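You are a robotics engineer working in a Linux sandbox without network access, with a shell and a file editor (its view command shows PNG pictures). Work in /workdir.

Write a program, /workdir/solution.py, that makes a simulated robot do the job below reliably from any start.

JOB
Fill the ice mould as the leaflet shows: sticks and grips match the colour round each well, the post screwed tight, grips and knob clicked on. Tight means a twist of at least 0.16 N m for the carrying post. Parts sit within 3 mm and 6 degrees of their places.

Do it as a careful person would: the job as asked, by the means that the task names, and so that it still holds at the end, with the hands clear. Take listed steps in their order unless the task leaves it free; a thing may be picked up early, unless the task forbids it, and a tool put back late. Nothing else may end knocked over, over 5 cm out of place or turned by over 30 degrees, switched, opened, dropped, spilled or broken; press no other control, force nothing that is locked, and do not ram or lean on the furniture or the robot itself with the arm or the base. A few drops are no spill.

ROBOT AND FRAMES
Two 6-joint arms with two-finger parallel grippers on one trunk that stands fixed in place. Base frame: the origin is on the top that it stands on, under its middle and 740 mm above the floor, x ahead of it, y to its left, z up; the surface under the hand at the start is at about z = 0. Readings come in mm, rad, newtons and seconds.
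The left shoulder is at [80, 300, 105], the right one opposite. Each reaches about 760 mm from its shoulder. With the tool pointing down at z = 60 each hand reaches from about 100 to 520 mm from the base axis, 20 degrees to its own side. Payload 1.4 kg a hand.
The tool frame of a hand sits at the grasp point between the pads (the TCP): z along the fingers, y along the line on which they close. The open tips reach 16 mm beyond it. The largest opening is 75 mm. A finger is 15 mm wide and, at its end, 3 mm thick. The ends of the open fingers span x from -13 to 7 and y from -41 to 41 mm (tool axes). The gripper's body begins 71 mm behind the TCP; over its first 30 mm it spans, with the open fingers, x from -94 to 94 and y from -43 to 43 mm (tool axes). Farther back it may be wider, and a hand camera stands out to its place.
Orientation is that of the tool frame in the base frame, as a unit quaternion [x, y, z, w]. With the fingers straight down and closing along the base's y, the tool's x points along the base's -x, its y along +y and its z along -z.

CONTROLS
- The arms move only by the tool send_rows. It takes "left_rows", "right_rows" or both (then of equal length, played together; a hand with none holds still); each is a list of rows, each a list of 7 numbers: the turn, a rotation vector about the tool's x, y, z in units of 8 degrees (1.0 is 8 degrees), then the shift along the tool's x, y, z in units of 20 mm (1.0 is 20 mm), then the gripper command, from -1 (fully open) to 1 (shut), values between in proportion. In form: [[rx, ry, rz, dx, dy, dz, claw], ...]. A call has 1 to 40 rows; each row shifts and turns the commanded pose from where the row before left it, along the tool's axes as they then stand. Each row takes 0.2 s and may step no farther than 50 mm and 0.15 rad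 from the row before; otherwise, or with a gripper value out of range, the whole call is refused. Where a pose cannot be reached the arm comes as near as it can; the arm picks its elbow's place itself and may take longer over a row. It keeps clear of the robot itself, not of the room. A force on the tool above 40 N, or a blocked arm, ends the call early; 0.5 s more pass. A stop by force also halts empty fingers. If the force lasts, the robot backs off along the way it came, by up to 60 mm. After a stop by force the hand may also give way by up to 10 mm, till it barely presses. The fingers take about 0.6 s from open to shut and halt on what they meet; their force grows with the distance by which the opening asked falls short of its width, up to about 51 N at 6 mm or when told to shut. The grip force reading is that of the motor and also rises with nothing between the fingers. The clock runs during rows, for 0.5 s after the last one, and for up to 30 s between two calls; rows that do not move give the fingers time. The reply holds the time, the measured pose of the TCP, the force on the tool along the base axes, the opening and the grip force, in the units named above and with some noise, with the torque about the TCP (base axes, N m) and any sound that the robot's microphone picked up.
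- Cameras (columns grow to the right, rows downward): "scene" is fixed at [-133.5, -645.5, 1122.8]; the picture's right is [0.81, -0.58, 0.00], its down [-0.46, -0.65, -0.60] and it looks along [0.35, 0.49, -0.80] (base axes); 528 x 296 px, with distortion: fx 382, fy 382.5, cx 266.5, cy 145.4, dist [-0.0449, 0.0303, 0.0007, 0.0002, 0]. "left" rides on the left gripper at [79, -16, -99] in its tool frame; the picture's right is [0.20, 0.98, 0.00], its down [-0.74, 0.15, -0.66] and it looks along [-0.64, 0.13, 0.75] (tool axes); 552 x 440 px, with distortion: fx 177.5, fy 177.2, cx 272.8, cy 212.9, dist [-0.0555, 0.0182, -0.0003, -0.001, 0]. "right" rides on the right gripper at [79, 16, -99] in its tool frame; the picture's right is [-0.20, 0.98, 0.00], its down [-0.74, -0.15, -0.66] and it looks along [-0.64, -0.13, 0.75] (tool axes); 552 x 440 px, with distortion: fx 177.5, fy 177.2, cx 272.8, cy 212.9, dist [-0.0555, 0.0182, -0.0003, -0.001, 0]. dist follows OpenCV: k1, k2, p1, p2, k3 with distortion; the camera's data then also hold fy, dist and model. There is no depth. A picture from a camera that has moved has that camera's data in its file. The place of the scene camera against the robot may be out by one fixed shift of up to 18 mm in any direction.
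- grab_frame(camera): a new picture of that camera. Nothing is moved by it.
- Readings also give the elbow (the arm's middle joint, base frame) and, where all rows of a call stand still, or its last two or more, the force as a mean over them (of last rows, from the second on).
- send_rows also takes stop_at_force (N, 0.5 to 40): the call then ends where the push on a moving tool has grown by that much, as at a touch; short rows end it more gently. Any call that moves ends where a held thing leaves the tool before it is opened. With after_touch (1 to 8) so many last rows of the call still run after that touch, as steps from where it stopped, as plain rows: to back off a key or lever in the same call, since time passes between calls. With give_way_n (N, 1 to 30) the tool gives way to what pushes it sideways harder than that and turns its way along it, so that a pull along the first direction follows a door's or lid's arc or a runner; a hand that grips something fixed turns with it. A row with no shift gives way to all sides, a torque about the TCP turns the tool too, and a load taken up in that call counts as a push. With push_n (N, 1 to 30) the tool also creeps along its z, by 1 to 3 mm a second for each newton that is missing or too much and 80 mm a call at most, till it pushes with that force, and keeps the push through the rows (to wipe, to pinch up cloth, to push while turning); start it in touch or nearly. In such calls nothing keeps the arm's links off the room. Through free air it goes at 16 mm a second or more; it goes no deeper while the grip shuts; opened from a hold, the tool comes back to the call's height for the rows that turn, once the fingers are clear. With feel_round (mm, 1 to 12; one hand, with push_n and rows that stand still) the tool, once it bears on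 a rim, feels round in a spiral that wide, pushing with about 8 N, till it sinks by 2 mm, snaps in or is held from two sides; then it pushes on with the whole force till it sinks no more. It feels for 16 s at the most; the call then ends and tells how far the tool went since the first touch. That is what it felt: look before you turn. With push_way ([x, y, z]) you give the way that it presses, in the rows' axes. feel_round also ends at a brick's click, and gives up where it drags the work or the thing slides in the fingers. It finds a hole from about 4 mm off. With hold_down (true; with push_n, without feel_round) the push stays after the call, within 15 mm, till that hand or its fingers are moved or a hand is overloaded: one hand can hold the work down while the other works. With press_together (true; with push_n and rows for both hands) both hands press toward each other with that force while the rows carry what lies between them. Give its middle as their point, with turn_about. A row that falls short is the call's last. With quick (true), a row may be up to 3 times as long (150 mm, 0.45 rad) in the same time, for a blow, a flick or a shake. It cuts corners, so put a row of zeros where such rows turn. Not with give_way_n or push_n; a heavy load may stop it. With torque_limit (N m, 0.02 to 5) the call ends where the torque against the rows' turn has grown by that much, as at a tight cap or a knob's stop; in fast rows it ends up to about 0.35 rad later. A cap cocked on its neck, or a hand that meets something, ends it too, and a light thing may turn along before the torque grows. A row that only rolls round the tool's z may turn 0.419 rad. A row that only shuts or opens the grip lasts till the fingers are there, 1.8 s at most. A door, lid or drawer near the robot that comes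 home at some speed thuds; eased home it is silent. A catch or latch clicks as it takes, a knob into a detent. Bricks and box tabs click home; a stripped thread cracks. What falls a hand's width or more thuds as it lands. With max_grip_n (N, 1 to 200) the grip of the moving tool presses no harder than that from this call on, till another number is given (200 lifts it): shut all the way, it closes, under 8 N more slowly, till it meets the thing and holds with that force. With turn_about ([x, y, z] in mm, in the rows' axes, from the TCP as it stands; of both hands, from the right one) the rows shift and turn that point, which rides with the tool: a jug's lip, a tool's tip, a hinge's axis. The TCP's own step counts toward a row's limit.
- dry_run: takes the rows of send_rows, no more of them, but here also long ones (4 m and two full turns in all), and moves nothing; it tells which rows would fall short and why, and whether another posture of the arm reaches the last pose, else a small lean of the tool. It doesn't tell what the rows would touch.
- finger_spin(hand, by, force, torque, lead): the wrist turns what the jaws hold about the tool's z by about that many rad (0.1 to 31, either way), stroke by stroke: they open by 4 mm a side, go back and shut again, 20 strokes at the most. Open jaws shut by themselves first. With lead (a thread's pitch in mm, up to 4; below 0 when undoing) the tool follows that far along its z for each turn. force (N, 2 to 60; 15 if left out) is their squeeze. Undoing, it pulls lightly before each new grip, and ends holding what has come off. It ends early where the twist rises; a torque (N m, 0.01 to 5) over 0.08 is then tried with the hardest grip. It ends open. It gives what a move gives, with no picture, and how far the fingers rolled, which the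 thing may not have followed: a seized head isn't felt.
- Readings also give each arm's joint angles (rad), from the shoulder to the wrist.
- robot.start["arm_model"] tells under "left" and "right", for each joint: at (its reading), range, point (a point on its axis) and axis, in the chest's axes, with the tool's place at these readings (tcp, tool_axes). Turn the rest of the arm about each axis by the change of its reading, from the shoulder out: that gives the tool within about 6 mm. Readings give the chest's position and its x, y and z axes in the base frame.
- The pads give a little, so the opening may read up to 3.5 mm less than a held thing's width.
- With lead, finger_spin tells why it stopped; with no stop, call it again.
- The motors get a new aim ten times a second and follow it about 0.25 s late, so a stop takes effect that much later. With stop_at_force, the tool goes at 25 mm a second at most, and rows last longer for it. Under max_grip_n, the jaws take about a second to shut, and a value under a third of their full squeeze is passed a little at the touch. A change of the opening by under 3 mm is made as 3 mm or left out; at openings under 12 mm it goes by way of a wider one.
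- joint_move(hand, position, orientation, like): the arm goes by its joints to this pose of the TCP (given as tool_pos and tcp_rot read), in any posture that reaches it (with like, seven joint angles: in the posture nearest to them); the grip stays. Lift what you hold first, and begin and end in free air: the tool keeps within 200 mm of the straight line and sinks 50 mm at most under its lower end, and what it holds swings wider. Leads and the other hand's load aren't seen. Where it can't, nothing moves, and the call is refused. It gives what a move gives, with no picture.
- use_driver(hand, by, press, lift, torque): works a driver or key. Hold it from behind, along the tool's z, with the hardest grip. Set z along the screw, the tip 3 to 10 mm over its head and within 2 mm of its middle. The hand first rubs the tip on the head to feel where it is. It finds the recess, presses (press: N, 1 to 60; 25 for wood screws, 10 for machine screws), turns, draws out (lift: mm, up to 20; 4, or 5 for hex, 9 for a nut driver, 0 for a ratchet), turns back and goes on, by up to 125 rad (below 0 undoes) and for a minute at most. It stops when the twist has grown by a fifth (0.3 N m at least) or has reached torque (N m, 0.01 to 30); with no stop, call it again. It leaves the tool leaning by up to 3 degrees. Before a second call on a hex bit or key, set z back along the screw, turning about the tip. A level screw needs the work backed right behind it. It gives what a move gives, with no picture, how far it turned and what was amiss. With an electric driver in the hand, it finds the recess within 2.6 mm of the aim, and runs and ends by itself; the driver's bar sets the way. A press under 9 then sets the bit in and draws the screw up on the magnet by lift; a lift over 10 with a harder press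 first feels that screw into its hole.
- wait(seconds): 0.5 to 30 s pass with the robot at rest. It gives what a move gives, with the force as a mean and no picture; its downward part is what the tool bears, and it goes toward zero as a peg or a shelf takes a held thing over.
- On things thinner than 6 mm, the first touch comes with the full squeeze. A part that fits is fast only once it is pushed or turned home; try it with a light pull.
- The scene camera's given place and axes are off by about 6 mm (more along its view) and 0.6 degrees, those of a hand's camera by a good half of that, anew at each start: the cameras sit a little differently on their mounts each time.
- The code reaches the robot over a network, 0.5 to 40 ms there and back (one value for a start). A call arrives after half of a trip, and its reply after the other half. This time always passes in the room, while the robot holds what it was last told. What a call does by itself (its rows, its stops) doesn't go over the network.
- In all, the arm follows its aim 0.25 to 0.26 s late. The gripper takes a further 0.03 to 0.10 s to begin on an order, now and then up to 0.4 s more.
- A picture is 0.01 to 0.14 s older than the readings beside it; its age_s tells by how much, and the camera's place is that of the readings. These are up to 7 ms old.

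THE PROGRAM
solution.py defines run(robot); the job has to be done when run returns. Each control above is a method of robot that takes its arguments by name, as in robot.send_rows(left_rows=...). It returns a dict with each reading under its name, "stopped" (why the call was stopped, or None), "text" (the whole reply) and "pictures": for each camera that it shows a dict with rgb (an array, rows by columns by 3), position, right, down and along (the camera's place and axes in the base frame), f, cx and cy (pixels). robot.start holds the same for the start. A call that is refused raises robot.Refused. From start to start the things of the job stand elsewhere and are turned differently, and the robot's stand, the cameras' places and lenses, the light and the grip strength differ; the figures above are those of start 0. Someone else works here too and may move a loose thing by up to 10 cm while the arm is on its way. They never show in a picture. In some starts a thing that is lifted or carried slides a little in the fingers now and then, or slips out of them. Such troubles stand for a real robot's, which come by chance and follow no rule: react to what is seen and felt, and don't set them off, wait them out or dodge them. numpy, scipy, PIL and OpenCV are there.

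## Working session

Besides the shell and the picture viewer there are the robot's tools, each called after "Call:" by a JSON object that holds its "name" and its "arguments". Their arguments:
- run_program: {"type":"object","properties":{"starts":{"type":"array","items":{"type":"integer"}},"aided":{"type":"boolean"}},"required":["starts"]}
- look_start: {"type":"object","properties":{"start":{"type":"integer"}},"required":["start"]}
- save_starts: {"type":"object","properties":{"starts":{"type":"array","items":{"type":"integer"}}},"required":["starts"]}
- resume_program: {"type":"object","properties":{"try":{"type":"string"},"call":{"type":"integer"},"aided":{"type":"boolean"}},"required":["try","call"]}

Start 0 reads:
time: 0.0
left_tool_pos: [399.0, 291.1, 115.9]
left_tcp_rot: [-0.003, 1.0, -0.012, 0.0]
left_contact_force: [-0.7, -1.7, 0.1]
left_torque: [0.0, 0.01, 0.01]
left_finger_gap: 75.0
left_finger_force: 0.1
left_joint angles: [0.012, 0.433, 0.0, 1.333, 1.375, 1.548, 0.021]
left_elbow: [190.8, 298.0, 345.0]
right_tool_pos: [400.3, -292.9, 122.4]
right_tcp_rot: [0.004, 1.0, 0.01, -0.002]
right_contact_force: [-0.2, 0.6, -1.0]
right_torque: [0.01, -0.06, -0.01]
right_finger_gap: 75.0
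right_finger_force: 0.0
right_joint angles: [0.009, 0.445, 0.0, 1.288, 1.412, 1.552, 0.016]
right_elbow: [194.1, -299.2, 343.1]
chest position: [0.1, -0.0, 105.0]
chest axes: [[1.0, 0.0, 0.0], [0.0, 1.0, 0.0], [0.0, 0.0, 1.0]]
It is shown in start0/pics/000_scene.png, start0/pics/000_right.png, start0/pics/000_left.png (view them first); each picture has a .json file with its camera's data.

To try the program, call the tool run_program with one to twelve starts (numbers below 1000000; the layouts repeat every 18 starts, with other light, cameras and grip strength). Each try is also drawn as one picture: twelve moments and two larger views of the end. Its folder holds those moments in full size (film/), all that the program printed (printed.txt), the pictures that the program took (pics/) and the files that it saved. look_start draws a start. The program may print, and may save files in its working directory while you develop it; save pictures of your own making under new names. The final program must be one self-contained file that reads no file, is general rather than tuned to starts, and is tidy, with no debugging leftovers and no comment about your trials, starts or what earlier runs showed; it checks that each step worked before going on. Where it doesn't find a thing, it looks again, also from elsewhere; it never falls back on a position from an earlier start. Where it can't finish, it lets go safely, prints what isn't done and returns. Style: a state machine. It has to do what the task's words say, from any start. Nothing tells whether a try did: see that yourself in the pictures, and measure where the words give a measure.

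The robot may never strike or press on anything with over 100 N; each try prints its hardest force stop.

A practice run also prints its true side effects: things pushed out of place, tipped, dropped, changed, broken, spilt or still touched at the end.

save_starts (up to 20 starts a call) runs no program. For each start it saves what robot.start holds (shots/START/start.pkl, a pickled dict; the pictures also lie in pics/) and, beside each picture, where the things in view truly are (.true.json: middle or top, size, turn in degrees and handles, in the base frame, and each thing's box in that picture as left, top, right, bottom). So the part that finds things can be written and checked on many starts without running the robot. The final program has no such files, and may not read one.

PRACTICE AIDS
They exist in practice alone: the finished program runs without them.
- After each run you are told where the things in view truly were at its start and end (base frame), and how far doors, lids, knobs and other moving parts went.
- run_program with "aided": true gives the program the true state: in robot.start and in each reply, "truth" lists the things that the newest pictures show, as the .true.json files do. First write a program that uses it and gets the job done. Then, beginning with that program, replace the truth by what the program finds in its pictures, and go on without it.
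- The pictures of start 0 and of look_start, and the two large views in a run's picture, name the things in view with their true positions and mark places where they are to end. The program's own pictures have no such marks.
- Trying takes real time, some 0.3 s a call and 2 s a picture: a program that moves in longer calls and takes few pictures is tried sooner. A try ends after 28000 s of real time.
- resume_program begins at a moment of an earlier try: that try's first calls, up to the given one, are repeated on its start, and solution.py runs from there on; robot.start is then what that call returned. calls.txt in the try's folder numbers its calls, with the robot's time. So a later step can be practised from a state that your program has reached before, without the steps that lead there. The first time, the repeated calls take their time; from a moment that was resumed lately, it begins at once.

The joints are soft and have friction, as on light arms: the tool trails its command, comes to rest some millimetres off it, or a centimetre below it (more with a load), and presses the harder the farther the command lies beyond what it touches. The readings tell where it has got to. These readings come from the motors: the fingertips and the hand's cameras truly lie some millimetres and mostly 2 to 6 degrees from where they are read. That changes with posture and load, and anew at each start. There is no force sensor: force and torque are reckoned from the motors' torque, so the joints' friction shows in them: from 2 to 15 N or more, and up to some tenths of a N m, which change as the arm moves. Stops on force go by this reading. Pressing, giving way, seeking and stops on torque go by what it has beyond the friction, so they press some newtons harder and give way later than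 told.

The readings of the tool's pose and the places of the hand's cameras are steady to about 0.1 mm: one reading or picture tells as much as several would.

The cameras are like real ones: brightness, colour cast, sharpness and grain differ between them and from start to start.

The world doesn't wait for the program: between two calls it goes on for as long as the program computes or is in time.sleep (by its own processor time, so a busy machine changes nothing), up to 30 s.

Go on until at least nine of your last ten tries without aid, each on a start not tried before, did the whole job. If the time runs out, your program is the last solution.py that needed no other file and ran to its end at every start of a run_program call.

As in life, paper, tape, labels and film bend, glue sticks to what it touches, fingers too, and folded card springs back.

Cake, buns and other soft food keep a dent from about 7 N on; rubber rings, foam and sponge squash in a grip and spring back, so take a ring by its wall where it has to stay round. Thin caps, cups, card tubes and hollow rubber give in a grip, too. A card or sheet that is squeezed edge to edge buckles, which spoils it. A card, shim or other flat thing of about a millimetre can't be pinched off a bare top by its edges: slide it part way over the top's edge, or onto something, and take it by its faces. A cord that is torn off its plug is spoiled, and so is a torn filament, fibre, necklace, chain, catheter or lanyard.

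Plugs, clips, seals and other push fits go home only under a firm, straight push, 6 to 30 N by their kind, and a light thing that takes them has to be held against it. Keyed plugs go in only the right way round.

```bash
cd /workdir; ls -laR . | head -50; cat start0/pics/*.json; nproc; free -g; python3 -V
```

```text
.:
total 16
drwxr-xr-x  4 agent agent 4096 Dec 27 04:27 .
drwxr-xr-x 22 root  root  4096 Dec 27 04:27 ..
drwxr-xr-x  2 agent agent 4096 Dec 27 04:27 pics
drwxr-xr-x  3 agent agent 4096 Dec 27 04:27 start0

./pics:
total 8
drwxr-xr-x 2 agent agent 4096 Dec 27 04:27 .
drwxr-xr-x 4 agent agent 4096 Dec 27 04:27 ..

./start0:
total 12
drwxr-xr-x 3 agent agent 4096 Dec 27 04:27 .
drwxr-xr-x 4 agent agent 4096 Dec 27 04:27 ..
drwxr-xr-x 2 agent agent 4096 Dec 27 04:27 pics

./start0/pics:
total 992
drwxr-xr-x 2 agent agent   4096 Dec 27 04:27 .
drwxr-xr-x 3 agent agent   4096 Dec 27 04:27 ..
-rw-r--r-- 1 agent agent    274 Jan  1  1970 000_left.json
-rw-r--r-- 1 agent agent 387871 Jan  1  1970 000_left.png
-rw-r--r-- 1 agent agent    275 Jan  1  1970 000_right.json
-rw-r--r-- 1 agent agent 365635 Jan  1  1970 000_right.png
-rw-r--r-- 1 agent agent    275 Jan  1  1970 000_scene.json
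-rw-r--r-- 1 agent agent 234688 Jan  1  1970 000_scene.png
{"position": [319.9, 276.4, 215.2], "right": [-0.2111, 0.9772, -0.0233], "down": [0.7379, 0.1749, 0.6518], "along": [0.6411, 0.1203, -0.758], "f": 177.5, "cx": 272.8, "cy": 212.9, "fy": 177.2, "dist": [-0.0555, 0.0182, -0.0003, -0.001, 0], "model": "radial", "age_s": 0.054}{"position": [322.3, -277.9, 222.2], "right": [0.2084, 0.9779, 0.016], "down": [0.7417, -0.1686, 0.6492], "along": [0.6375, -0.1234, -0.7605], "f": 177.5, "cx": 272.8, "cy": 212.9, "fy": 177.2, "dist": [-0.0555, 0.0182, -0.0003, -0.001, 0], "model": "radial", "age_s": 0.032}{"position": [-133.5, -645.5, 1122.8], "right": [0.8137, -0.5813, 0.0], "down": [-0.4648, -0.6506, -0.6006], "along": [0.3491, 0.4886, -0.7996], "f": 382.0, "cx": 266.5, "cy": 145.4, "fy": 382.5, "dist": [-0.0449, 0.0303, 0.0007, 0.0002, 0], "model": "radial", "age_s": 0.03}2
               total        used        free      shared  buff/cache   available
Mem:               3           0           3           0           0           3
Swap:              0           0           0
Python 3.13.15
```

View /workdir/start0/pics/000_scene.png

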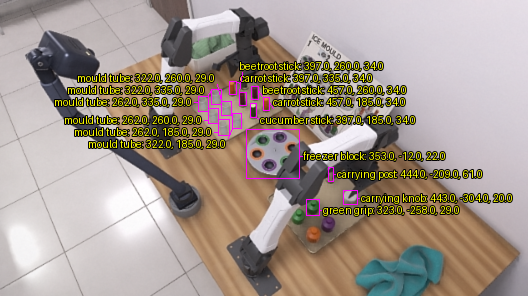

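View /workdir/start0/pics/000_right.png

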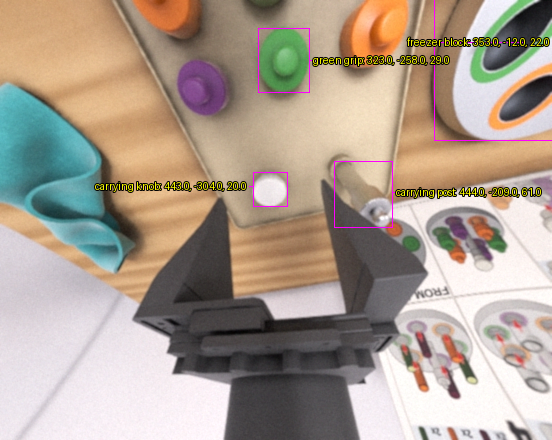

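View /workdir/start0/pics/000_left.png

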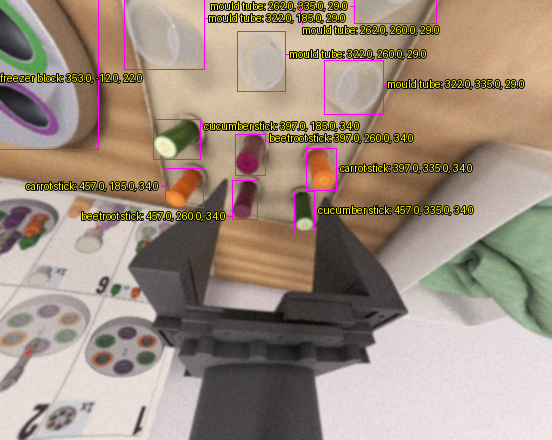

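Call:
{"name": "save_starts", "arguments": {"starts": [0,1,2,3,4,5,6,7,8,9,10,11,12,13,14,15,16,17]}}

```text
shots/0: start.pkl, pics/000_scene.true.json, pics/000_right.true.json, pics/000_left.true.json
shots/1: start.pkl, pics/000_scene.true.json, pics/000_right.true.json, pics/000_left.true.json
shots/2: start.pkl, pics/000_scene.true.json, pics/000_right.true.json, pics/000_left.true.json
shots/3: start.pkl, pics/000_scene.true.json, pics/000_right.true.json, pics/000_left.true.json
shots/4: start.pkl, pics/000_scene.true.json, pics/000_right.true.json, pics/000_left.true.json
shots/5: start.pkl, pics/000_scene.true.json, pics/000_right.true.json, pics/000_left.true.json
shots/6: start.pkl, pics/000_scene.true.json, pics/000_right.true.json, pics/000_left.true.json
shots/7: start.pkl, pics/000_scene.true.json, pics/000_right.true.json, pics/000_left.true.json
shots/8: start.pkl, pics/000_scene.true.json, pics/000_right.true.json, pics/000_left.true.json
shots/9: start.pkl, pics/000_scene.true.json, pics/000_right.true.json, pics/000_left.true.json
shots/10: start.pkl, pics/000_scene.true.json, pics/000_right.true.json, pics/000_left.true.json
shots/11: start.pkl, pics/000_scene.true.json, pics/000_right.true.json, pics/000_left.true.json
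shots/12: start.pkl, pics/000_scene.true.json, pics/000_right.true.json, pics/000_left.true.json
shots/13: start.pkl, pics/000_scene.true.json, pics/000_right.true.json, pics/000_left.true.json
shots/14: start.pkl, pics/000_scene.true.json, pics/000_right.true.json, pics/000_left.true.json
shots/15: start.pkl, pics/000_scene.true.json, pics/000_right.true.json, pics/000_left.true.json
shots/16: start.pkl, pics/000_scene.true.json, pics/000_right.true.json, pics/000_left.true.json
shots/17: start.pkl, pics/000_scene.true.json, pics/000_right.true.json, pics/000_left.true.json
```

Call:
{"name": "look_start", "arguments": {"start": 1}}

```text
time: 0.0
left_tool_pos: [396.6, 292.9, 122.3]
left_tcp_rot: [-0.004, 1.0, -0.008, -0.004]
left_contact_force: [-0.5, 0.1, -0.7]
left_torque: [-0.02, 0.02, 0.0]
left_finger_gap: 75.1
left_finger_force: 0.0
left_joint angles: [0.01, 0.435, 0.0, 1.307, 1.408, 1.555, 0.019]
left_elbow: [191.2, 299.0, 345.1]
right_tool_pos: [400.3, -292.3, 122.7]
right_tcp_rot: [0.004, 1.0, 0.01, -0.003]
right_contact_force: [-0.5, 0.3, -0.5]
right_torque: [0.05, -0.03, 0.0]
right_finger_gap: 75.1
right_finger_force: 0.0
right_joint angles: [0.01, 0.447, 0.0, 1.286, 1.414, 1.552, 0.019]
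right_elbow: [193.9, -299.0, 342.9]
chest position: [-0.1, 0.1, 104.9]
chest axes: [[1.0, 0.0, 0.0], [0.0, 1.0, 0.0], [0.0, 0.0, 1.0]]
pictures: runs/002_start1/pics/000_scene.png, runs/002_start1/pics/000_right.png, runs/002_start1/pics/000_left.png
```

```bash
cd /workdir; ls -R shots/0; cat shots/0/pics/000_scene.true.json; echo; cat shots/0/pics/000_right.true.json; echo; python3 -c "
import pickle
s=pickle.load(open('shots/0/start.pkl','rb'))
for k,v in s.items():
    if k=='pictures':
        for c,p in v.items(): print(c,{a:(b if a!='rgb' else b.shape) for a,b in p.items()})
    else: print(k,':',v)
"; pip list 2>/dev/null
```

```text
shots/0:
pics
start.pkl

shots/0/pics:
000_left.json
000_left.png
000_left.true.json
000_right.json
000_right.png
000_right.true.json
000_scene.json
000_scene.png
000_scene.true.json
{"time_s": 0.0, "things": [{"name": "freezer block", "centre": [353.0, -12.0, 22.0], "size": [200.0, 200.0, 44.0], "yaw": -84.0, "tilt": 0, "foot_top_z": [0.0, 44.0], "box": [246, 129, 299, 178]}, {"name": "mould tube", "centre": [262.0, 335.0, 29.0], "size": [34.0, 34.0, 50.0], "yaw": -90.0, "tilt": 0, "foot_top_z": [4.0, 54.0], "box": [198, 96, 208, 111]}, {"name": "cucumber stick", "centre": [397.0, 185.0, 34.0], "size": [23.0, 23.0, 60.0], "yaw": -90.0, "tilt": 0, "foot_top_z": [4.0, 64.0], "box": [250, 103, 256, 117]}, {"name": "mould tube", "centre": [262.0, 260.0, 29.0], "size": [34.0, 34.0, 50.0], "yaw": -90.0, "tilt": 0, "foot_top_z": [4.0, 54.0], "box": [208, 108, 218, 123]}, {"name": "carrot stick", "centre": [397.0, 335.0, 34.0], "size": [23.0, 23.0, 60.0], "yaw": -90.0, "tilt": 0, "foot_top_z": [4.0, 64.0], "box": [229, 81, 236, 94]}, {"name": "mould tube", "centre": [262.0, 185.0, 29.0], "size": [34.0, 34.0, 50.0], "yaw": -90.0, "tilt": 0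, "foot_top_z": [4.0, 54.0], "box": [218, 119, 229, 135]}, {"name": "beetroot stick", "centre": [457.0, 260.0, 34.0], "size": [23.0, 23.0, 60.0], "yaw": -90.0, "tilt": 0, "foot_top_z": [4.0, 64.0], "box": [251, 86, 258, 99]}, {"name": "mould tube", "centre": [322.0, 335.0, 29.0], "size": [34.0, 34.0, 50.0], "yaw": -90.0, "tilt": 0, "foot_top_z": [4.0, 54.0], "box": [211, 89, 221, 104]}, {"name": "cucumber stick", "centre": [457.0, 335.0, 34.0], "size": [23.0, 23.0, 60.0], "yaw": -90.0, "tilt": 0, "foot_top_z": [4.0, 64.0]}, {"name": "mould tube", "centre": [322.0, 260.0, 29.0], "size": [34.0, 34.0, 50.0], "yaw": -90.0, "tilt": 0, "foot_top_z": [4.0, 54.0], "box": [221, 101, 231, 115]}, {"name": "carrot stick", "centre": [457.0, 185.0, 34.0], "size": [23.0, 23.0, 60.0], "yaw": -90.0, "tilt": 0, "foot_top_z": [4.0, 64.0], "box": [263, 97, 269, 110]}, {"name": "mould tube", "centre": [322.0, 185.0, 29.0], "size": [34.0, 34.0, 50.0], "yaw": -90.0, "tilt": 0, "foot_top_z": [4.0, 54.0], "box": [232, 113, 241, 128]}, {"name": "beetroot stick", "centre": [397.0, 260.0, 34.0], "size": [23.0, 23.0, 60.0], "yaw": -90.0, "tilt": 0, "foot_top_z": [4.0, 64.0], "box": [239, 92, 246, 105]}, {"name": "carrying post", "centre": [444.0, -209.0, 61.0], "size": [28.0, 28.0, 114.0], "yaw": -90.0, "tilt": 0, "foot_top_z": [4.0, 118.0], "box": [328, 167, 333, 181]}, {"name": "carrying knob", "centre": [443.0, -304.0, 20.0], "size": [42.0, 42.0, 31.0], "yaw": -90.0, "tilt": 0, "foot_top_z": [4.0, 35.0], "box": [343, 190, 357, 204]}, {"name": "green grip", "centre": [323.0, -258.0, 29.0], "size": [42.0, 42.0, 49.0], "yaw": -90.0, "tilt": 0, "foot_top_z": [4.0, 53.0], "box": [306, 199, 319, 215]}]}
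{"time_s": 0.0, "things": [{"name": "freezer block", "centre": [353.0, -12.0, 22.0], "size": [200.0, 200.0, 44.0], "yaw": -84.0, "tilt": 0, "foot_top_z": [0.0, 44.0], "box": [434, -60, 612, 140]}, {"name": "mould tube", "centre": [262.0, 335.0, 29.0], "size": [34.0, 34.0, 50.0], "yaw": -90.0, "tilt": 0, "foot_top_z": [4.0, 54.0]}, {"name": "cucumber stick", "centre": [397.0, 185.0, 34.0], "size": [23.0, 23.0, 60.0], "yaw": -90.0, "tilt": 0, "foot_top_z": [4.0, 64.0]}, {"name": "mould tube", "centre": [262.0, 260.0, 29.0], "size": [34.0, 34.0, 50.0], "yaw": -90.0, "tilt": 0, "foot_top_z": [4.0, 54.0]}, {"name": "carrot stick", "centre": [397.0, 335.0, 34.0], "size": [23.0, 23.0, 60.0], "yaw": -90.0, "tilt": 0, "foot_top_z": [4.0, 64.0]}, {"name": "mould tube", "centre": [262.0, 185.0, 29.0], "size": [34.0, 34.0, 50.0], "yaw": -90.0, "tilt": 0, "foot_top_z": [4.0, 54.0]}, {"name": "beetroot stick", "centre": [457.0, 260.0, 34.0], "size": [23.0, 23.0, 60.0], "yaw": -90.0, "tilt": 0, "foot_top_z": [4.0, 64.0]}, {"name": "mould tube", "centre": [322.0, 335.0, 29.0], "size": [34.0, 34.0, 50.0], "yaw": -90.0, "tilt": 0, "foot_top_z": [4.0, 54.0]}, {"name": "cucumber stick", "centre": [457.0, 335.0, 34.0], "size": [23.0, 23.0, 60.0], "yaw": -90.0, "tilt": 0, "foot_top_z": [4.0, 64.0]}, {"name": "mould tube", "centre": [322.0, 260.0, 29.0], "size": [34.0, 34.0, 50.0], "yaw": -90.0, "tilt": 0, "foot_top_z": [4.0, 54.0]}, {"name": "carrot stick", "centre": [457.0, 185.0, 34.0], "size": [23.0, 23.0, 60.0], "yaw": -90.0, "tilt": 0, "foot_top_z": [4.0, 64.0]}, {"name": "mould tube", "centre": [322.0, 185.0, 29.0], "size": [34.0, 34.0, 50.0], "yaw": -90.0, "tilt": 0, "foot_top_z": [4.0, 54.0]}, {"name": "beetroot stick", "centre": [397.0, 260.0, 34.0], "size": [23.0, 23.0, 60.0], "yaw":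 -90.0, "tilt": 0, "foot_top_z": [4.0, 64.0]}, {"name": "carrying post", "centre": [444.0, -209.0, 61.0], "size": [28.0, 28.0, 114.0], "yaw": -90.0, "tilt": 0, "foot_top_z": [4.0, 118.0], "box": [334, 161, 392, 227]}, {"name": "carrying knob", "centre": [443.0, -304.0, 20.0], "size": [42.0, 42.0, 31.0], "yaw": -90.0, "tilt": 0, "foot_top_z": [4.0, 35.0], "box": [253, 172, 287, 206]}, {"name": "green grip", "centre": [323.0, -258.0, 29.0], "size": [42.0, 42.0, 49.0], "yaw": -90.0, "tilt": 0, "foot_top_z": [4.0, 53.0], "box": [258, 28, 309, 92]}]}
stopped : None
text : time: 0.0
left_tool_pos: [399.0, 291.1, 115.9]
left_tcp_rot: [-0.003, 1.0, -0.012, 0.0]
left_contact_force: [-0.7, -1.7, 0.1]
left_torque: [0.0, 0.01, 0.01]
left_finger_gap: 75.0
left_finger_force: 0.1
left_joint angles: [0.012, 0.433, 0.0, 1.333, 1.375, 1.548, 0.021]
left_elbow: [190.8, 298.0, 345.0]
right_tool_pos: [400.3, -292.9, 122.4]
right_tcp_rot: [0.004, 1.0, 0.01, -0.002]
right_contact_force: [-0.2, 0.6, -1.0]
right_torque: [0.01, -0.06, -0.01]
right_finger_gap: 75.0
right_finger_force: 0.0
right_joint angles: [0.009, 0.445, 0.0, 1.288, 1.412, 1.552, 0.016]
right_elbow: [194.1, -299.2, 343.1]
chest position: [0.1, -0.0, 105.0]
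chest axes: [[1.0, 0.0, 0.0], [0.0, 1.0, 0.0], [0.0, 0.0, 1.0]]
time : 0.0
left_tool_pos : [399.0, 291.1, 115.9]
left_tcp_rot : [-0.003, 1.0, -0.012, 0.0]
left_contact_force : [-0.7, -1.7, 0.1]
left_torque : [0.0, 0.01, 0.01]
left_finger_gap : 75.0
left_finger_force : 0.1
left_joint angles : [0.012, 0.433, 0.0, 1.333, 1.375, 1.548, 0.021]
left_elbow : [190.8, 298.0, 345.0]
right_tool_pos : [400.3, -292.9, 122.4]
right_tcp_rot : [0.004, 1.0, 0.01, -0.002]
right_contact_force : [-0.2, 0.6, -1.0]
right_torque : [0.01, -0.06, -0.01]
right_finger_gap : 75.0
right_finger_force : 0.0
right_joint angles : [0.009, 0.445, 0.0, 1.288, 1.412, 1.552, 0.016]
right_elbow : [194.1, -299.2, 343.1]
chest position : [0.1, -0.0, 105.0]
chest axes : [[1.0, 0.0, 0.0], [0.0, 1.0, 0.0], [0.0, 0.0, 1.0]]
scene {'position': array([-133.5, -645.5, 1122.8]), 'right': array([ 0.8137, -0.5813,  0.    ]), 'down': array([-0.4648, -0.6506, -0.6006]), 'along': array([ 0.3491,  0.4886, -0.7996]), 'f': 382.0, 'cx': 266.5, 'cy': 145.4, 'fy': 382.5, 'dist': array([-0.0449,  0.0303,  0.0007,  0.0002,  0.    ]), 'model': 'radial', 'age_s': 0.03, 'rgb': (296, 528, 3)}
right {'position': array([ 322.3, -277.9,  222.2]), 'right': array([0.2084, 0.9779, 0.016 ]), 'down': array([ 0.7417, -0.1686,  0.6492]), 'along': array([ 0.6375, -0.1234, -0.7605]), 'f': 177.5, 'cx': 272.8, 'cy': 212.9, 'fy': 177.2, 'dist': array([-0.0555,  0.0182, -0.0003, -0.001 ,  0.    ]), 'model': 'radial', 'age_s': 0.032, 'rgb': (440, 552, 3)}
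left {'position': array([319.9, 276.4, 215.2]), 'right': array([-0.2111,  0.9772, -0.0233]), 'down': array([0.7379, 0.1749, 0.6518]), 'along': array([ 0.6411,  0.1203, -0.758 ]), 'f': 177.5, 'cx': 272.8, 'cy': 212.9, 'fy': 177.2, 'dist': array([-0.0555,  0.0182, -0.0003, -0.001 ,  0.    ]), 'model': 'radial', 'age_s': 0.054, 'rgb': (440, 552, 3)}
arm_model : {'left': {'at': [0.01292, 0.43249, 0.0, 1.33273, 1.37532, 1.54828, 0.02007], 'range': [[-2.58309, 3.01942], [-1.53589, 2.05949], [0.0, 0.0], [0.03491, 3.05433], [-1.53589, 1.53589], [0.03491, 3.10669], [-2.05949, 2.05949]], 'point': [[60.0, 300.0, -40.9], [80.0, 299.7, 0.0], [80.0, 299.7, 0.0], [190.6, 298.3, 239.7], [442.6, 295.1, 251.3], [482.2, 294.6, 177.4], [442.7, 294.3, 142.0]], 'axis': [[0.0, 0.0, -1.0], [0.0129, 0.9999, 0.0], [0.0, 0.0, 0.0], [0.0129, 0.9999, 0.0], [0.0129, 0.9999, 0.0], [0.9999, -0.0129, 0.0012], [-0.0009, 0.0225, 0.9997]], 'slides': [False, False, False, False, False, False, False], 'tcp': [398.8, 291.0, 11.0], 'tool_axes': [[-1.0, -0.0072, -0.0008], [-0.0072, 0.9997, -0.0225], [0.0009, -0.0225, -0.9997]]}, 'right': {'at': [0.00925, 0.44576, 0.0, 1.28893, 1.41127, 1.5516, 0.01606], 'range': [[-2.58309, 3.01942], [-1.53589, 2.05949], [0.0, 0.0], [0.03491, 3.05433], [-1.53589, 1.53589], [0.03491, 3.10669], [-2.05949, 2.05949]], 'point': [[60.0, -300.0, -40.9], [80.0, -299.8, 0.0], [80.0, -299.8, 0.0], [193.8, -298.7, 238.2], [445.3, -296.4, 257.4], [484.5, -296.0, 183.3], [444.8, -295.7, 148.2]], 'axis': [[0.0, 0.0, 1.0], [-0.0093, 1.0, 0.0], [0.0, 0.0, 0.0], [-0.0093, 1.0, 0.0], [-0.0093, 1.0, 0.0], [-0.9999, -0.0093, 0.0044], [-0.0046, 0.0192, -0.9998]], 'slides': [False, False, False, False, False, False, False], 'tcp': [400.2, -292.9, 17.4], 'tool_axes': [[-1.0, 0.0067, 0.0047], [0.0067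, 0.9998, 0.0192], [-0.0046, 0.0192, -0.9998]]}}
```

View /workdir/runs/002_start1/pics/000_scene.png

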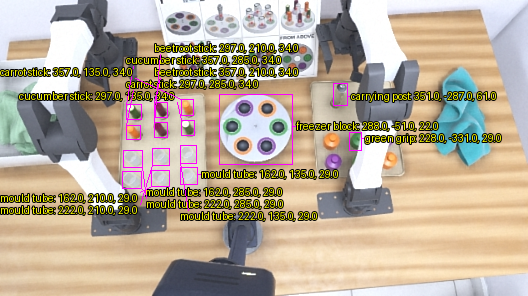

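```bash
cd /workdir; mkdir -p view; cat > mont.py <<'E'
import pickle, numpy as np, cv2
from PIL import Image
for cam,n,cols in (('scene',9,3),('left',9,3),('right',9,3)):
  for part in range(2):
    ims=[]
    for i in range(part*9,part*9+9):
        s=pickle.load(open(f'shots/{i}/start.pkl','rb'))
        im=s['pictures'][cam]['rgb'].copy()
        cv2.putText(im,str(i),(5,20),0,0.7,(255,0,0),2)
        ims.append(im)
    H=max(i.shape[0] for i in ims);W=max(i.shape[1] for i in ims)
    M=np.zeros((H*3,W*3,3),np.uint8)
    for k,im in enumerate(ims): M[k//3*H:k//3*H+im.shape[0],k%3*W:k%3*W+im.shape[1]]=im
    Image.fromarray(M).save(f'view/m_{cam}{part}.png')
E
python3 mont.py; python3 -c "
import json,pickle
for i in range(18):
    s=pickle.load(open(f'shots/{i}/start.pkl','rb'))
    p=s['pictures']
    print(i,'scene',p['scene']['position'],p['scene']['rgb'].shape,p['scene']['f'],p['left']['rgb'].shape,p['left']['f'],p['right']['f'], s['left_tool_pos'],s['right_tool_pos'],s['chest position'])
    T={}
    for c in ('scene','left','right'):
        for t in json.load(open(f'shots/{i}/pics/000_{c}.true.json'))['things']:
            T[(t['name'],tuple(t['centre']))]=t
    for k,t in sorted(T.items()): print('    ',k,t['size'],t['yaw'])
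" | head -150
```

```text
0 scene [-133.5 -645.5 1122.8] (296, 528, 3) 382.0 (440, 552, 3) 177.5 177.5 [399.0, 291.1, 115.9] [400.3, -292.9, 122.4] [0.1, -0.0, 105.0]
     ('beetroot stick', (397.0, 260.0, 34.0)) [23.0, 23.0, 60.0] -90.0
     ('beetroot stick', (457.0, 260.0, 34.0)) [23.0, 23.0, 60.0] -90.0
     ('carrot stick', (397.0, 335.0, 34.0)) [23.0, 23.0, 60.0] -90.0
     ('carrot stick', (457.0, 185.0, 34.0)) [23.0, 23.0, 60.0] -90.0
     ('carrying knob', (443.0, -304.0, 20.0)) [42.0, 42.0, 31.0] -90.0
     ('carrying post', (444.0, -209.0, 61.0)) [28.0, 28.0, 114.0] -90.0
     ('cucumber stick', (397.0, 185.0, 34.0)) [23.0, 23.0, 60.0] -90.0
     ('cucumber stick', (457.0, 335.0, 34.0)) [23.0, 23.0, 60.0] -90.0
     ('freezer block', (353.0, -12.0, 22.0)) [200.0, 200.0, 44.0] -84.0
     ('green grip', (323.0, -258.0, 29.0)) [42.0, 42.0, 49.0] -90.0
     ('mould tube', (262.0, 185.0, 29.0)) [34.0, 34.0, 50.0] -90.0
     ('mould tube', (262.0, 260.0, 29.0)) [34.0, 34.0, 50.0] -90.0
     ('mould tube', (262.0, 335.0, 29.0)) [34.0, 34.0, 50.0] -90.0
     ('mould tube', (322.0, 185.0, 29.0)) [34.0, 34.0, 50.0] -90.0
     ('mould tube', (322.0, 260.0, 29.0)) [34.0, 34.0, 50.0] -90.0
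     ('mould tube', (322.0, 335.0, 29.0)) [34.0, 34.0, 50.0] -90.0
1 scene [ -86.8  -54.8 1010.8] (296, 528, 3) 382.0 (440, 552, 3) 177.5 177.5 [396.6, 292.9, 122.3] [400.3, -292.3, 122.7] [-0.1, 0.1, 104.9]
     ('beetroot stick', (297.0, 210.0, 34.0)) [23.0, 23.0, 60.0] -90.0
     ('beetroot stick', (357.0, 210.0, 34.0)) [23.0, 23.0, 60.0] -90.0
     ('carrot stick', (297.0, 285.0, 34.0)) [23.0, 23.0, 60.0] -90.0
     ('carrot stick', (357.0, 135.0, 34.0)) [23.0, 23.0, 60.0] -90.0
     ('carrying knob', (346.0, -382.0, 20.0)) [42.0, 42.0, 31.0] -93.0
     ('carrying post', (351.0, -287.0, 61.0)) [28.0, 28.0, 114.0] -93.0
     ('cucumber stick', (297.0, 135.0, 34.0)) [23.0, 23.0, 60.0] -90.0
     ('cucumber stick', (357.0, 285.0, 34.0)) [23.0, 23.0, 60.0] -90.0
     ('freezer block', (288.0, -51.0, 22.0)) [200.0, 200.0, 44.0] -96.0
     ('green grip', (228.0, -331.0, 29.0)) [42.0, 42.0, 49.0] -93.0
     ('mould tube', (162.0, 135.0, 29.0)) [34.0, 34.0, 50.0] -90.0
     ('mould tube', (162.0, 210.0, 29.0)) [34.0, 34.0, 50.0] -90.0
     ('mould tube', (162.0, 285.0, 29.0)) [34.0, 34.0, 50.0] -90.0
     ('mould tube', (222.0, 135.0, 29.0)) [34.0, 34.0, 50.0] -90.0
     ('mould tube', (222.0, 210.0, 29.0)) [34.0, 34.0, 50.0] -90.0
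     ('mould tube', (222.0, 285.0, 29.0)) [34.0, 34.0, 50.0] -90.0
2 scene [-190.1  272.6  919.5] (296, 528, 3) 382.0 (440, 552, 3) 177.5 177.5 [399.4, 292.1, 115.7] [399.5, -292.7, 123.0] [-0.0, 0.0, 105.0]
     ('beetroot stick', (297.0, 110.0, 34.0)) [23.0, 23.0, 60.0] -90.0
     ('beetroot stick', (357.0, 110.0, 34.0)) [23.0, 23.0, 60.0] -90.0
     ('carrot stick', (297.0, 185.0, 34.0)) [23.0, 23.0, 60.0] -90.0
     ('carrot stick', (357.0, 35.0, 34.0)) [23.0, 23.0, 60.0] -90.0
     ('carrying knob', (342.0, -479.0, 20.0)) [42.0, 42.0, 31.0] -92.0
     ('carrying post', (345.0, -384.0, 61.0)) [28.0, 28.0, 114.0] -92.0
     ('cucumber stick', (297.0, 35.0, 34.0)) [23.0, 23.0, 60.0] -90.0
     ('cucumber stick', (357.0, 185.0, 34.0)) [23.0, 23.0, 60.0] -90.0
     ('freezer block', (255.0, -143.0, 22.0)) [200.0, 200.0, 44.0] -86.0
     ('green grip', (224.0, -430.0, 29.0)) [42.0, 42.0, 49.0] -92.0
     ('mould tube', (162.0, 35.0, 29.0)) [34.0, 34.0, 50.0] -90.0
     ('mould tube', (162.0, 110.0, 29.0)) [34.0, 34.0, 50.0] -90.0
     ('mould tube', (162.0, 185.0, 29.0)) [34.0, 34.0, 50.0] -90.0
     ('mould tube', (222.0, 35.0, 29.0)) [34.0, 34.0, 50.0] -90.0
     ('mould tube', (222.0, 110.0, 29.0)) [34.0, 34.0, 50.0] -90.0
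     ('mould tube', (222.0, 185.0, 29.0)) [34.0, 34.0, 50.0] -90.0
3 scene [ -20.2  -28.8 1003.2] (296, 528, 3) 334.7 (440, 552, 3) 177.5 177.5 [399.4, 292.7, 118.6] [400.0, -292.5, 124.8] [0.0, -0.0, 105.0]
     ('beetroot stick', (397.0, 260.0, 34.0)) [23.0, 23.0, 60.0] -90.0
     ('beetroot stick', (457.0, 260.0, 34.0)) [23.0, 23.0, 60.0] -90.0
     ('carrot stick', (397.0, 335.0, 34.0)) [23.0, 23.0, 60.0] -90.0
     ('carrot stick', (457.0, 185.0, 34.0)) [23.0, 23.0, 60.0] -90.0
     ('carrying knob', (429.0, -335.0, 20.0)) [42.0, 42.0, 31.0] -96.0
     ('carrying post', (438.0, -240.0, 61.0)) [28.0, 28.0, 114.0] -96.0
     ('cucumber stick', (397.0, 185.0, 34.0)) [23.0, 23.0, 60.0] -90.0
     ('cucumber stick', (457.0, 335.0, 34.0)) [23.0, 23.0, 60.0] -90.0
     ('freezer block', (374.0, 10.0, 22.0)) [200.0, 200.0, 44.0] -96.0
     ('green grip', (314.0, -278.0, 29.0)) [42.0, 42.0, 49.0] -96.0
     ('mould tube', (262.0, 185.0, 29.0)) [34.0, 34.0, 50.0] -90.0
     ('mould tube', (262.0, 260.0, 29.0)) [34.0, 34.0, 50.0] -90.0
     ('mould tube', (262.0, 335.0, 29.0)) [34.0, 34.0, 50.0] -90.0
     ('mould tube', (322.0, 185.0, 29.0)) [34.0, 34.0, 50.0] -90.0
     ('mould tube', (322.0, 260.0, 29.0)) [34.0, 34.0, 50.0] -90.0
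     ('mould tube', (322.0, 335.0, 29.0)) [34.0, 34.0, 50.0] -90.0
4 scene [-33.9  88.6 997.7] (296, 528, 3) 350.6 (440, 552, 3) 177.5 177.5 [399.6, 292.0, 115.6] [399.1, -292.8, 125.3] [-0.1, -0.0, 105.0]
     ('beetroot stick', (395.0, 169.0, 34.0)) [23.0, 23.0, 60.0] -95.0
     ('beetroot stick', (455.0, 164.0, 34.0)) [23.0, 23.0, 60.0] -95.0
     ('carrot stick', (401.0, 243.0, 34.0)) [23.0, 23.0, 60.0] -95.0
     ('carrot stick', (449.0, 89.0, 34.0)) [23.0, 23.0, 60.0] -95.0
     ('carrying knob', (435.0, -432.0, 20.0)) [42.0, 42.0, 31.0] -92.0
     ('carrying post', (439.0, -337.0, 61.0)) [28.0, 28.0, 114.0] -92.0
     ('cucumber stick', (389.0, 94.0, 34.0)) [23.0, 23.0, 60.0] -95.0
     ('cucumber stick', (461.0, 239.0, 34.0)) [23.0, 23.0, 60.0] -95.0
     ('freezer block', (371.0, -97.0, 22.0)) [200.0, 200.0, 44.0] -92.0
     ('green grip', (317.0, -382.0, 29.0)) [42.0, 42.0, 49.0] -92.0
     ('mould tube', (255.0, 104.0, 29.0)) [34.0, 34.0, 50.0] -95.0
     ('mould tube', (261.0, 179.0, 29.0)) [34.0, 34.0, 50.0] -95.0
     ('mould tube', (266.0, 254.0, 29.0)) [34.0, 34.0, 50.0] -95.0
     ('mould tube', (314.0, 100.0, 29.0)) [34.0, 34.0, 50.0] -95.0
     ('mould tube', (320.0, 174.0, 29.0)) [34.0, 34.0, 50.0] -95.0
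     ('mould tube', (326.0, 249.0, 29.0)) [34.0, 34.0, 50.0] -95.0
5 scene [-387.4 1016.   431.6] (296, 528, 3) 382.0 (440, 552, 3) 177.5 177.5 [395.9, 292.7, 120.5] [399.2, -293.4, 122.7] [0.1, 0.1, 104.9]
     ('beetroot stick', (388.0, 283.0, 34.0)) [23.0, 23.0, 60.0] -94.0
     ('beetroot stick', (448.0, 279.0, 34.0)) [23.0, 23.0, 60.0] -94.0
     ('carrot stick', (394.0, 358.0, 34.0)) [23.0, 23.0, 60.0] -94.0
     ('carrot stick', (443.0, 204.0, 34.0)) [23.0, 23.0, 60.0] -94.0
     ('carrying knob', (420.0, -321.0, 20.0)) [42.0, 42.0, 31.0] -91.0
     ('carrying post', (423.0, -226.0, 61.0)) [28.0, 28.0, 114.0] -91.0
     ('cucumber stick', (383.0, 208.0, 34.0)) [23.0, 23.0, 60.0] -94.0
     ('cucumber stick', (454.0, 353.0, 34.0)) [23.0, 23.0, 60.0] -94.0
     ('freezer block', (373.0, -7.0, 22.0)) [200.0, 200.0, 44.0] -98.0
     ('green grip', (301.0, -273.0, 29.0)) [42.0, 42.0, 49.0] -91.0
     ('mould tube', (248.0, 219.0, 29.0)) [34.0, 34.0, 50.0] -94.0
     ('mould tube', (254.0, 293.0, 29.0)) [34.0, 34.0, 50.0] -94.0
     ('mould tube', (259.0, 368.0, 29.0)) [34.0, 34.0, 50.0] -94.0
     ('mould tube', (308.0, 214.0, 29.0)) [34.0, 34.0, 50.0] -94.0
     ('mould tube', (314.0, 289.0, 29.0)) [34.0, 34.0, 50.0] -94.0
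     ('mould tube', (319.0, 364.0, 29.0)) [34.0, 34.0, 50.0] -94.0
6 scene [  -9.6 -689.3 1162.5] (296, 528, 3) 382.0 (440, 552, 3) 177.5 177.5 [398.6, 292.2, 114.7] [399.3, -293.5, 122.4] [-0.1, -0.1, 104.9]
     ('beetroot stick', (397.0, 260.0, 34.0)) [23.0, 23.0, 60.0] -90.0
     ('beetroot stick', (457.0, 260.0, 34.0)) [23.0, 23.0, 60.0] -90.0
     ('carrot stick', (397.0, 335.0, 34.0)) [23.0, 23.0, 60.0] -90.0
     ('carrot stick', (457.0, 185.0, 34.0)) [23.0, 23.0, 60.0] -90.0
     ('carrying knob', (431.0, -291.0, 20.0)) [42.0, 42.0, 31.0] -83.0
     ('carrying post', (419.0, -197.0, 61.0)) [28.0, 28.0, 114.0] -83.0
     ('cucumber stick', (397.0, 185.0, 34.0)) [23.0, 23.0, 60.0] -90.0
     ('cucumber stick', (457.0, 335.0, 34.0)) [23.0, 23.0, 60.0] -90.0
     ('freezer block', (352.0, 12.0, 22.0)) [200.0, 200.0, 44.0] -87.0
     ('green grip', (306.0, -262.0, 29.0)) [42.0, 42.0, 49.0] -83.0
     ('mould tube', (262.0, 185.0, 29.0)) [34.0, 34.0, 50.0] -90.0
     ('mould tube', (262.0, 260.0, 29.0)) [34.0, 34.0, 50.0] -90.0
     ('mould tube', (262.0, 335.0, 29.0)) [34.0, 34.0, 50.0] -90.0
     ('mould tube', (322.0, 185.0, 29.0)) [34.0, 34.0, 50.0] -90.0
     ('mould tube', (322.0, 260.0, 29.0)) [34.0, 34.0, 50.0] -90.0
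     ('mould tube', (322.0, 335.0, 29.0)) [34.0, 34.0, 50.0] -90.0
7 scene [ 39.9 126.  998.6] (296, 528, 3) 320.8 (440, 552, 3) 177.5 177.5 [399.6, 291.9, 115.9] [400.1, -292.8, 122.9] [-0.1, 0.2, 104.9]
     ('beetroot stick', (395.0, 165.0, 34.0)) [23.0, 23.0, 60.0] -93.0
     ('beetroot stick', (455.0, 162.0, 34.0)) [23.0, 23.0, 60.0] -93.0
     ('carrot stick', (398.0, 239.0, 34.0)) [23.0, 23.0, 60.0] -93.0
     ('carrot stick', (451.0, 87.0, 34.0)) [23.0, 23.0, 60.0] -93.0
     ('carrying knob', (438.0, -387.0, 20.0)) [42.0, 42.0, 31.0] -93.0
     ('carrying post', (443.0, -292.0, 61.0)) [28.0, 28.0, 114.0] -93.0
     ('cucumber stick', (391.0, 90.0, 34.0)) [23.0, 23.0, 60.0] -93.0
     ('cucumber stick', (458.0, 237.0, 34.0)) [23.0, 23.0, 60.0] -93.0
     ('freezer block', (356.0, -84.0, 22.0)) [200.0, 200.0, 44.0] -86.0
     ('green grip', (320.0, -336.0, 29.0)) [42.0, 42.0, 49.0] -93.0
     ('mould tube', (256.0, 96.0, 29.0)) [34.0, 34.0, 50.0] -93.0
     ('mould tube', (260.0, 171.0, 29.0)) [34.0, 34.0, 50.0] -93.0
     ('mould tube', (264.0, 246.0, 29.0)) [34.0, 34.0, 50.0] -93.0
     ('mould tube', (316.0, 93.0, 29.0)) [34.0, 34.0, 50.0] -93.0
     ('mould tube', (320.0, 168.0, 29.0)) [34.0, 34.0, 50.0] -93.0
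     ('mould tube', (323.0, 243.0, 29.0)) [34.0, 34.0, 50.0] -93.0
8 scene [  82.4  129.4 1028.9] (296, 528, 3) 295.9 (440, 552, 3) 177.5 177.5 [399.9, 292.6, 116.4] [399.6, -293.1, 123.3] [0.1, 0.1, 105.0]
     ('beetroot stick', (397.0, 110.0, 34.0)) [23.0, 23.0, 60.0] -90.0
     ('beetroot stick', (457.0, 110.0, 34.0)) [23.0, 23.0, 60.0] -90.0
     ('carrot stick', (397.0, 185.0, 34.0)) [23.0, 23.0, 60.0] -90.0
     ('carrot stick', (457.0, 35.0, 34.0)) [23.0, 23.0, 60.0] -90.0
     ('carrying knob', (448.0, -453.0, 20.0)) [42.0, 42.0, 31.0] -86.0
     ('carrying post', (442.0, -358.0, 61.0)) [28.0, 28.0, 114.0] -86.0
     ('cucumber stick', (397.0, 35.0, 34.0)) [23.0, 23.0, 60.0] -90.0
     ('cucumber stick', (457.0, 185.0, 34.0)) [23.0, 23.0, 60.0] -90.0
     ('freezer block', (393.0, -128.0, 22.0)) [200.0, 200.0, 44.0] -89.0
     ('green grip', (325.0, -416.0, 29.0)) [42.0, 42.0, 49.0] -86.0
     ('mould tube', (262.0, 35.0, 29.0)) [34.0, 34.0, 50.0] -90.0
     ('mould tube', (262.0, 110.0, 29.0)) [34.0, 34.0, 50.0] -90.0
     ('mould tube', (262.0, 185.0, 29.0)) [34.0, 34.0, 50.0] -90.0Exception ignored on flushing sys.stdout:
BrokenPipeError: [Errno 32] Broken pipe
```

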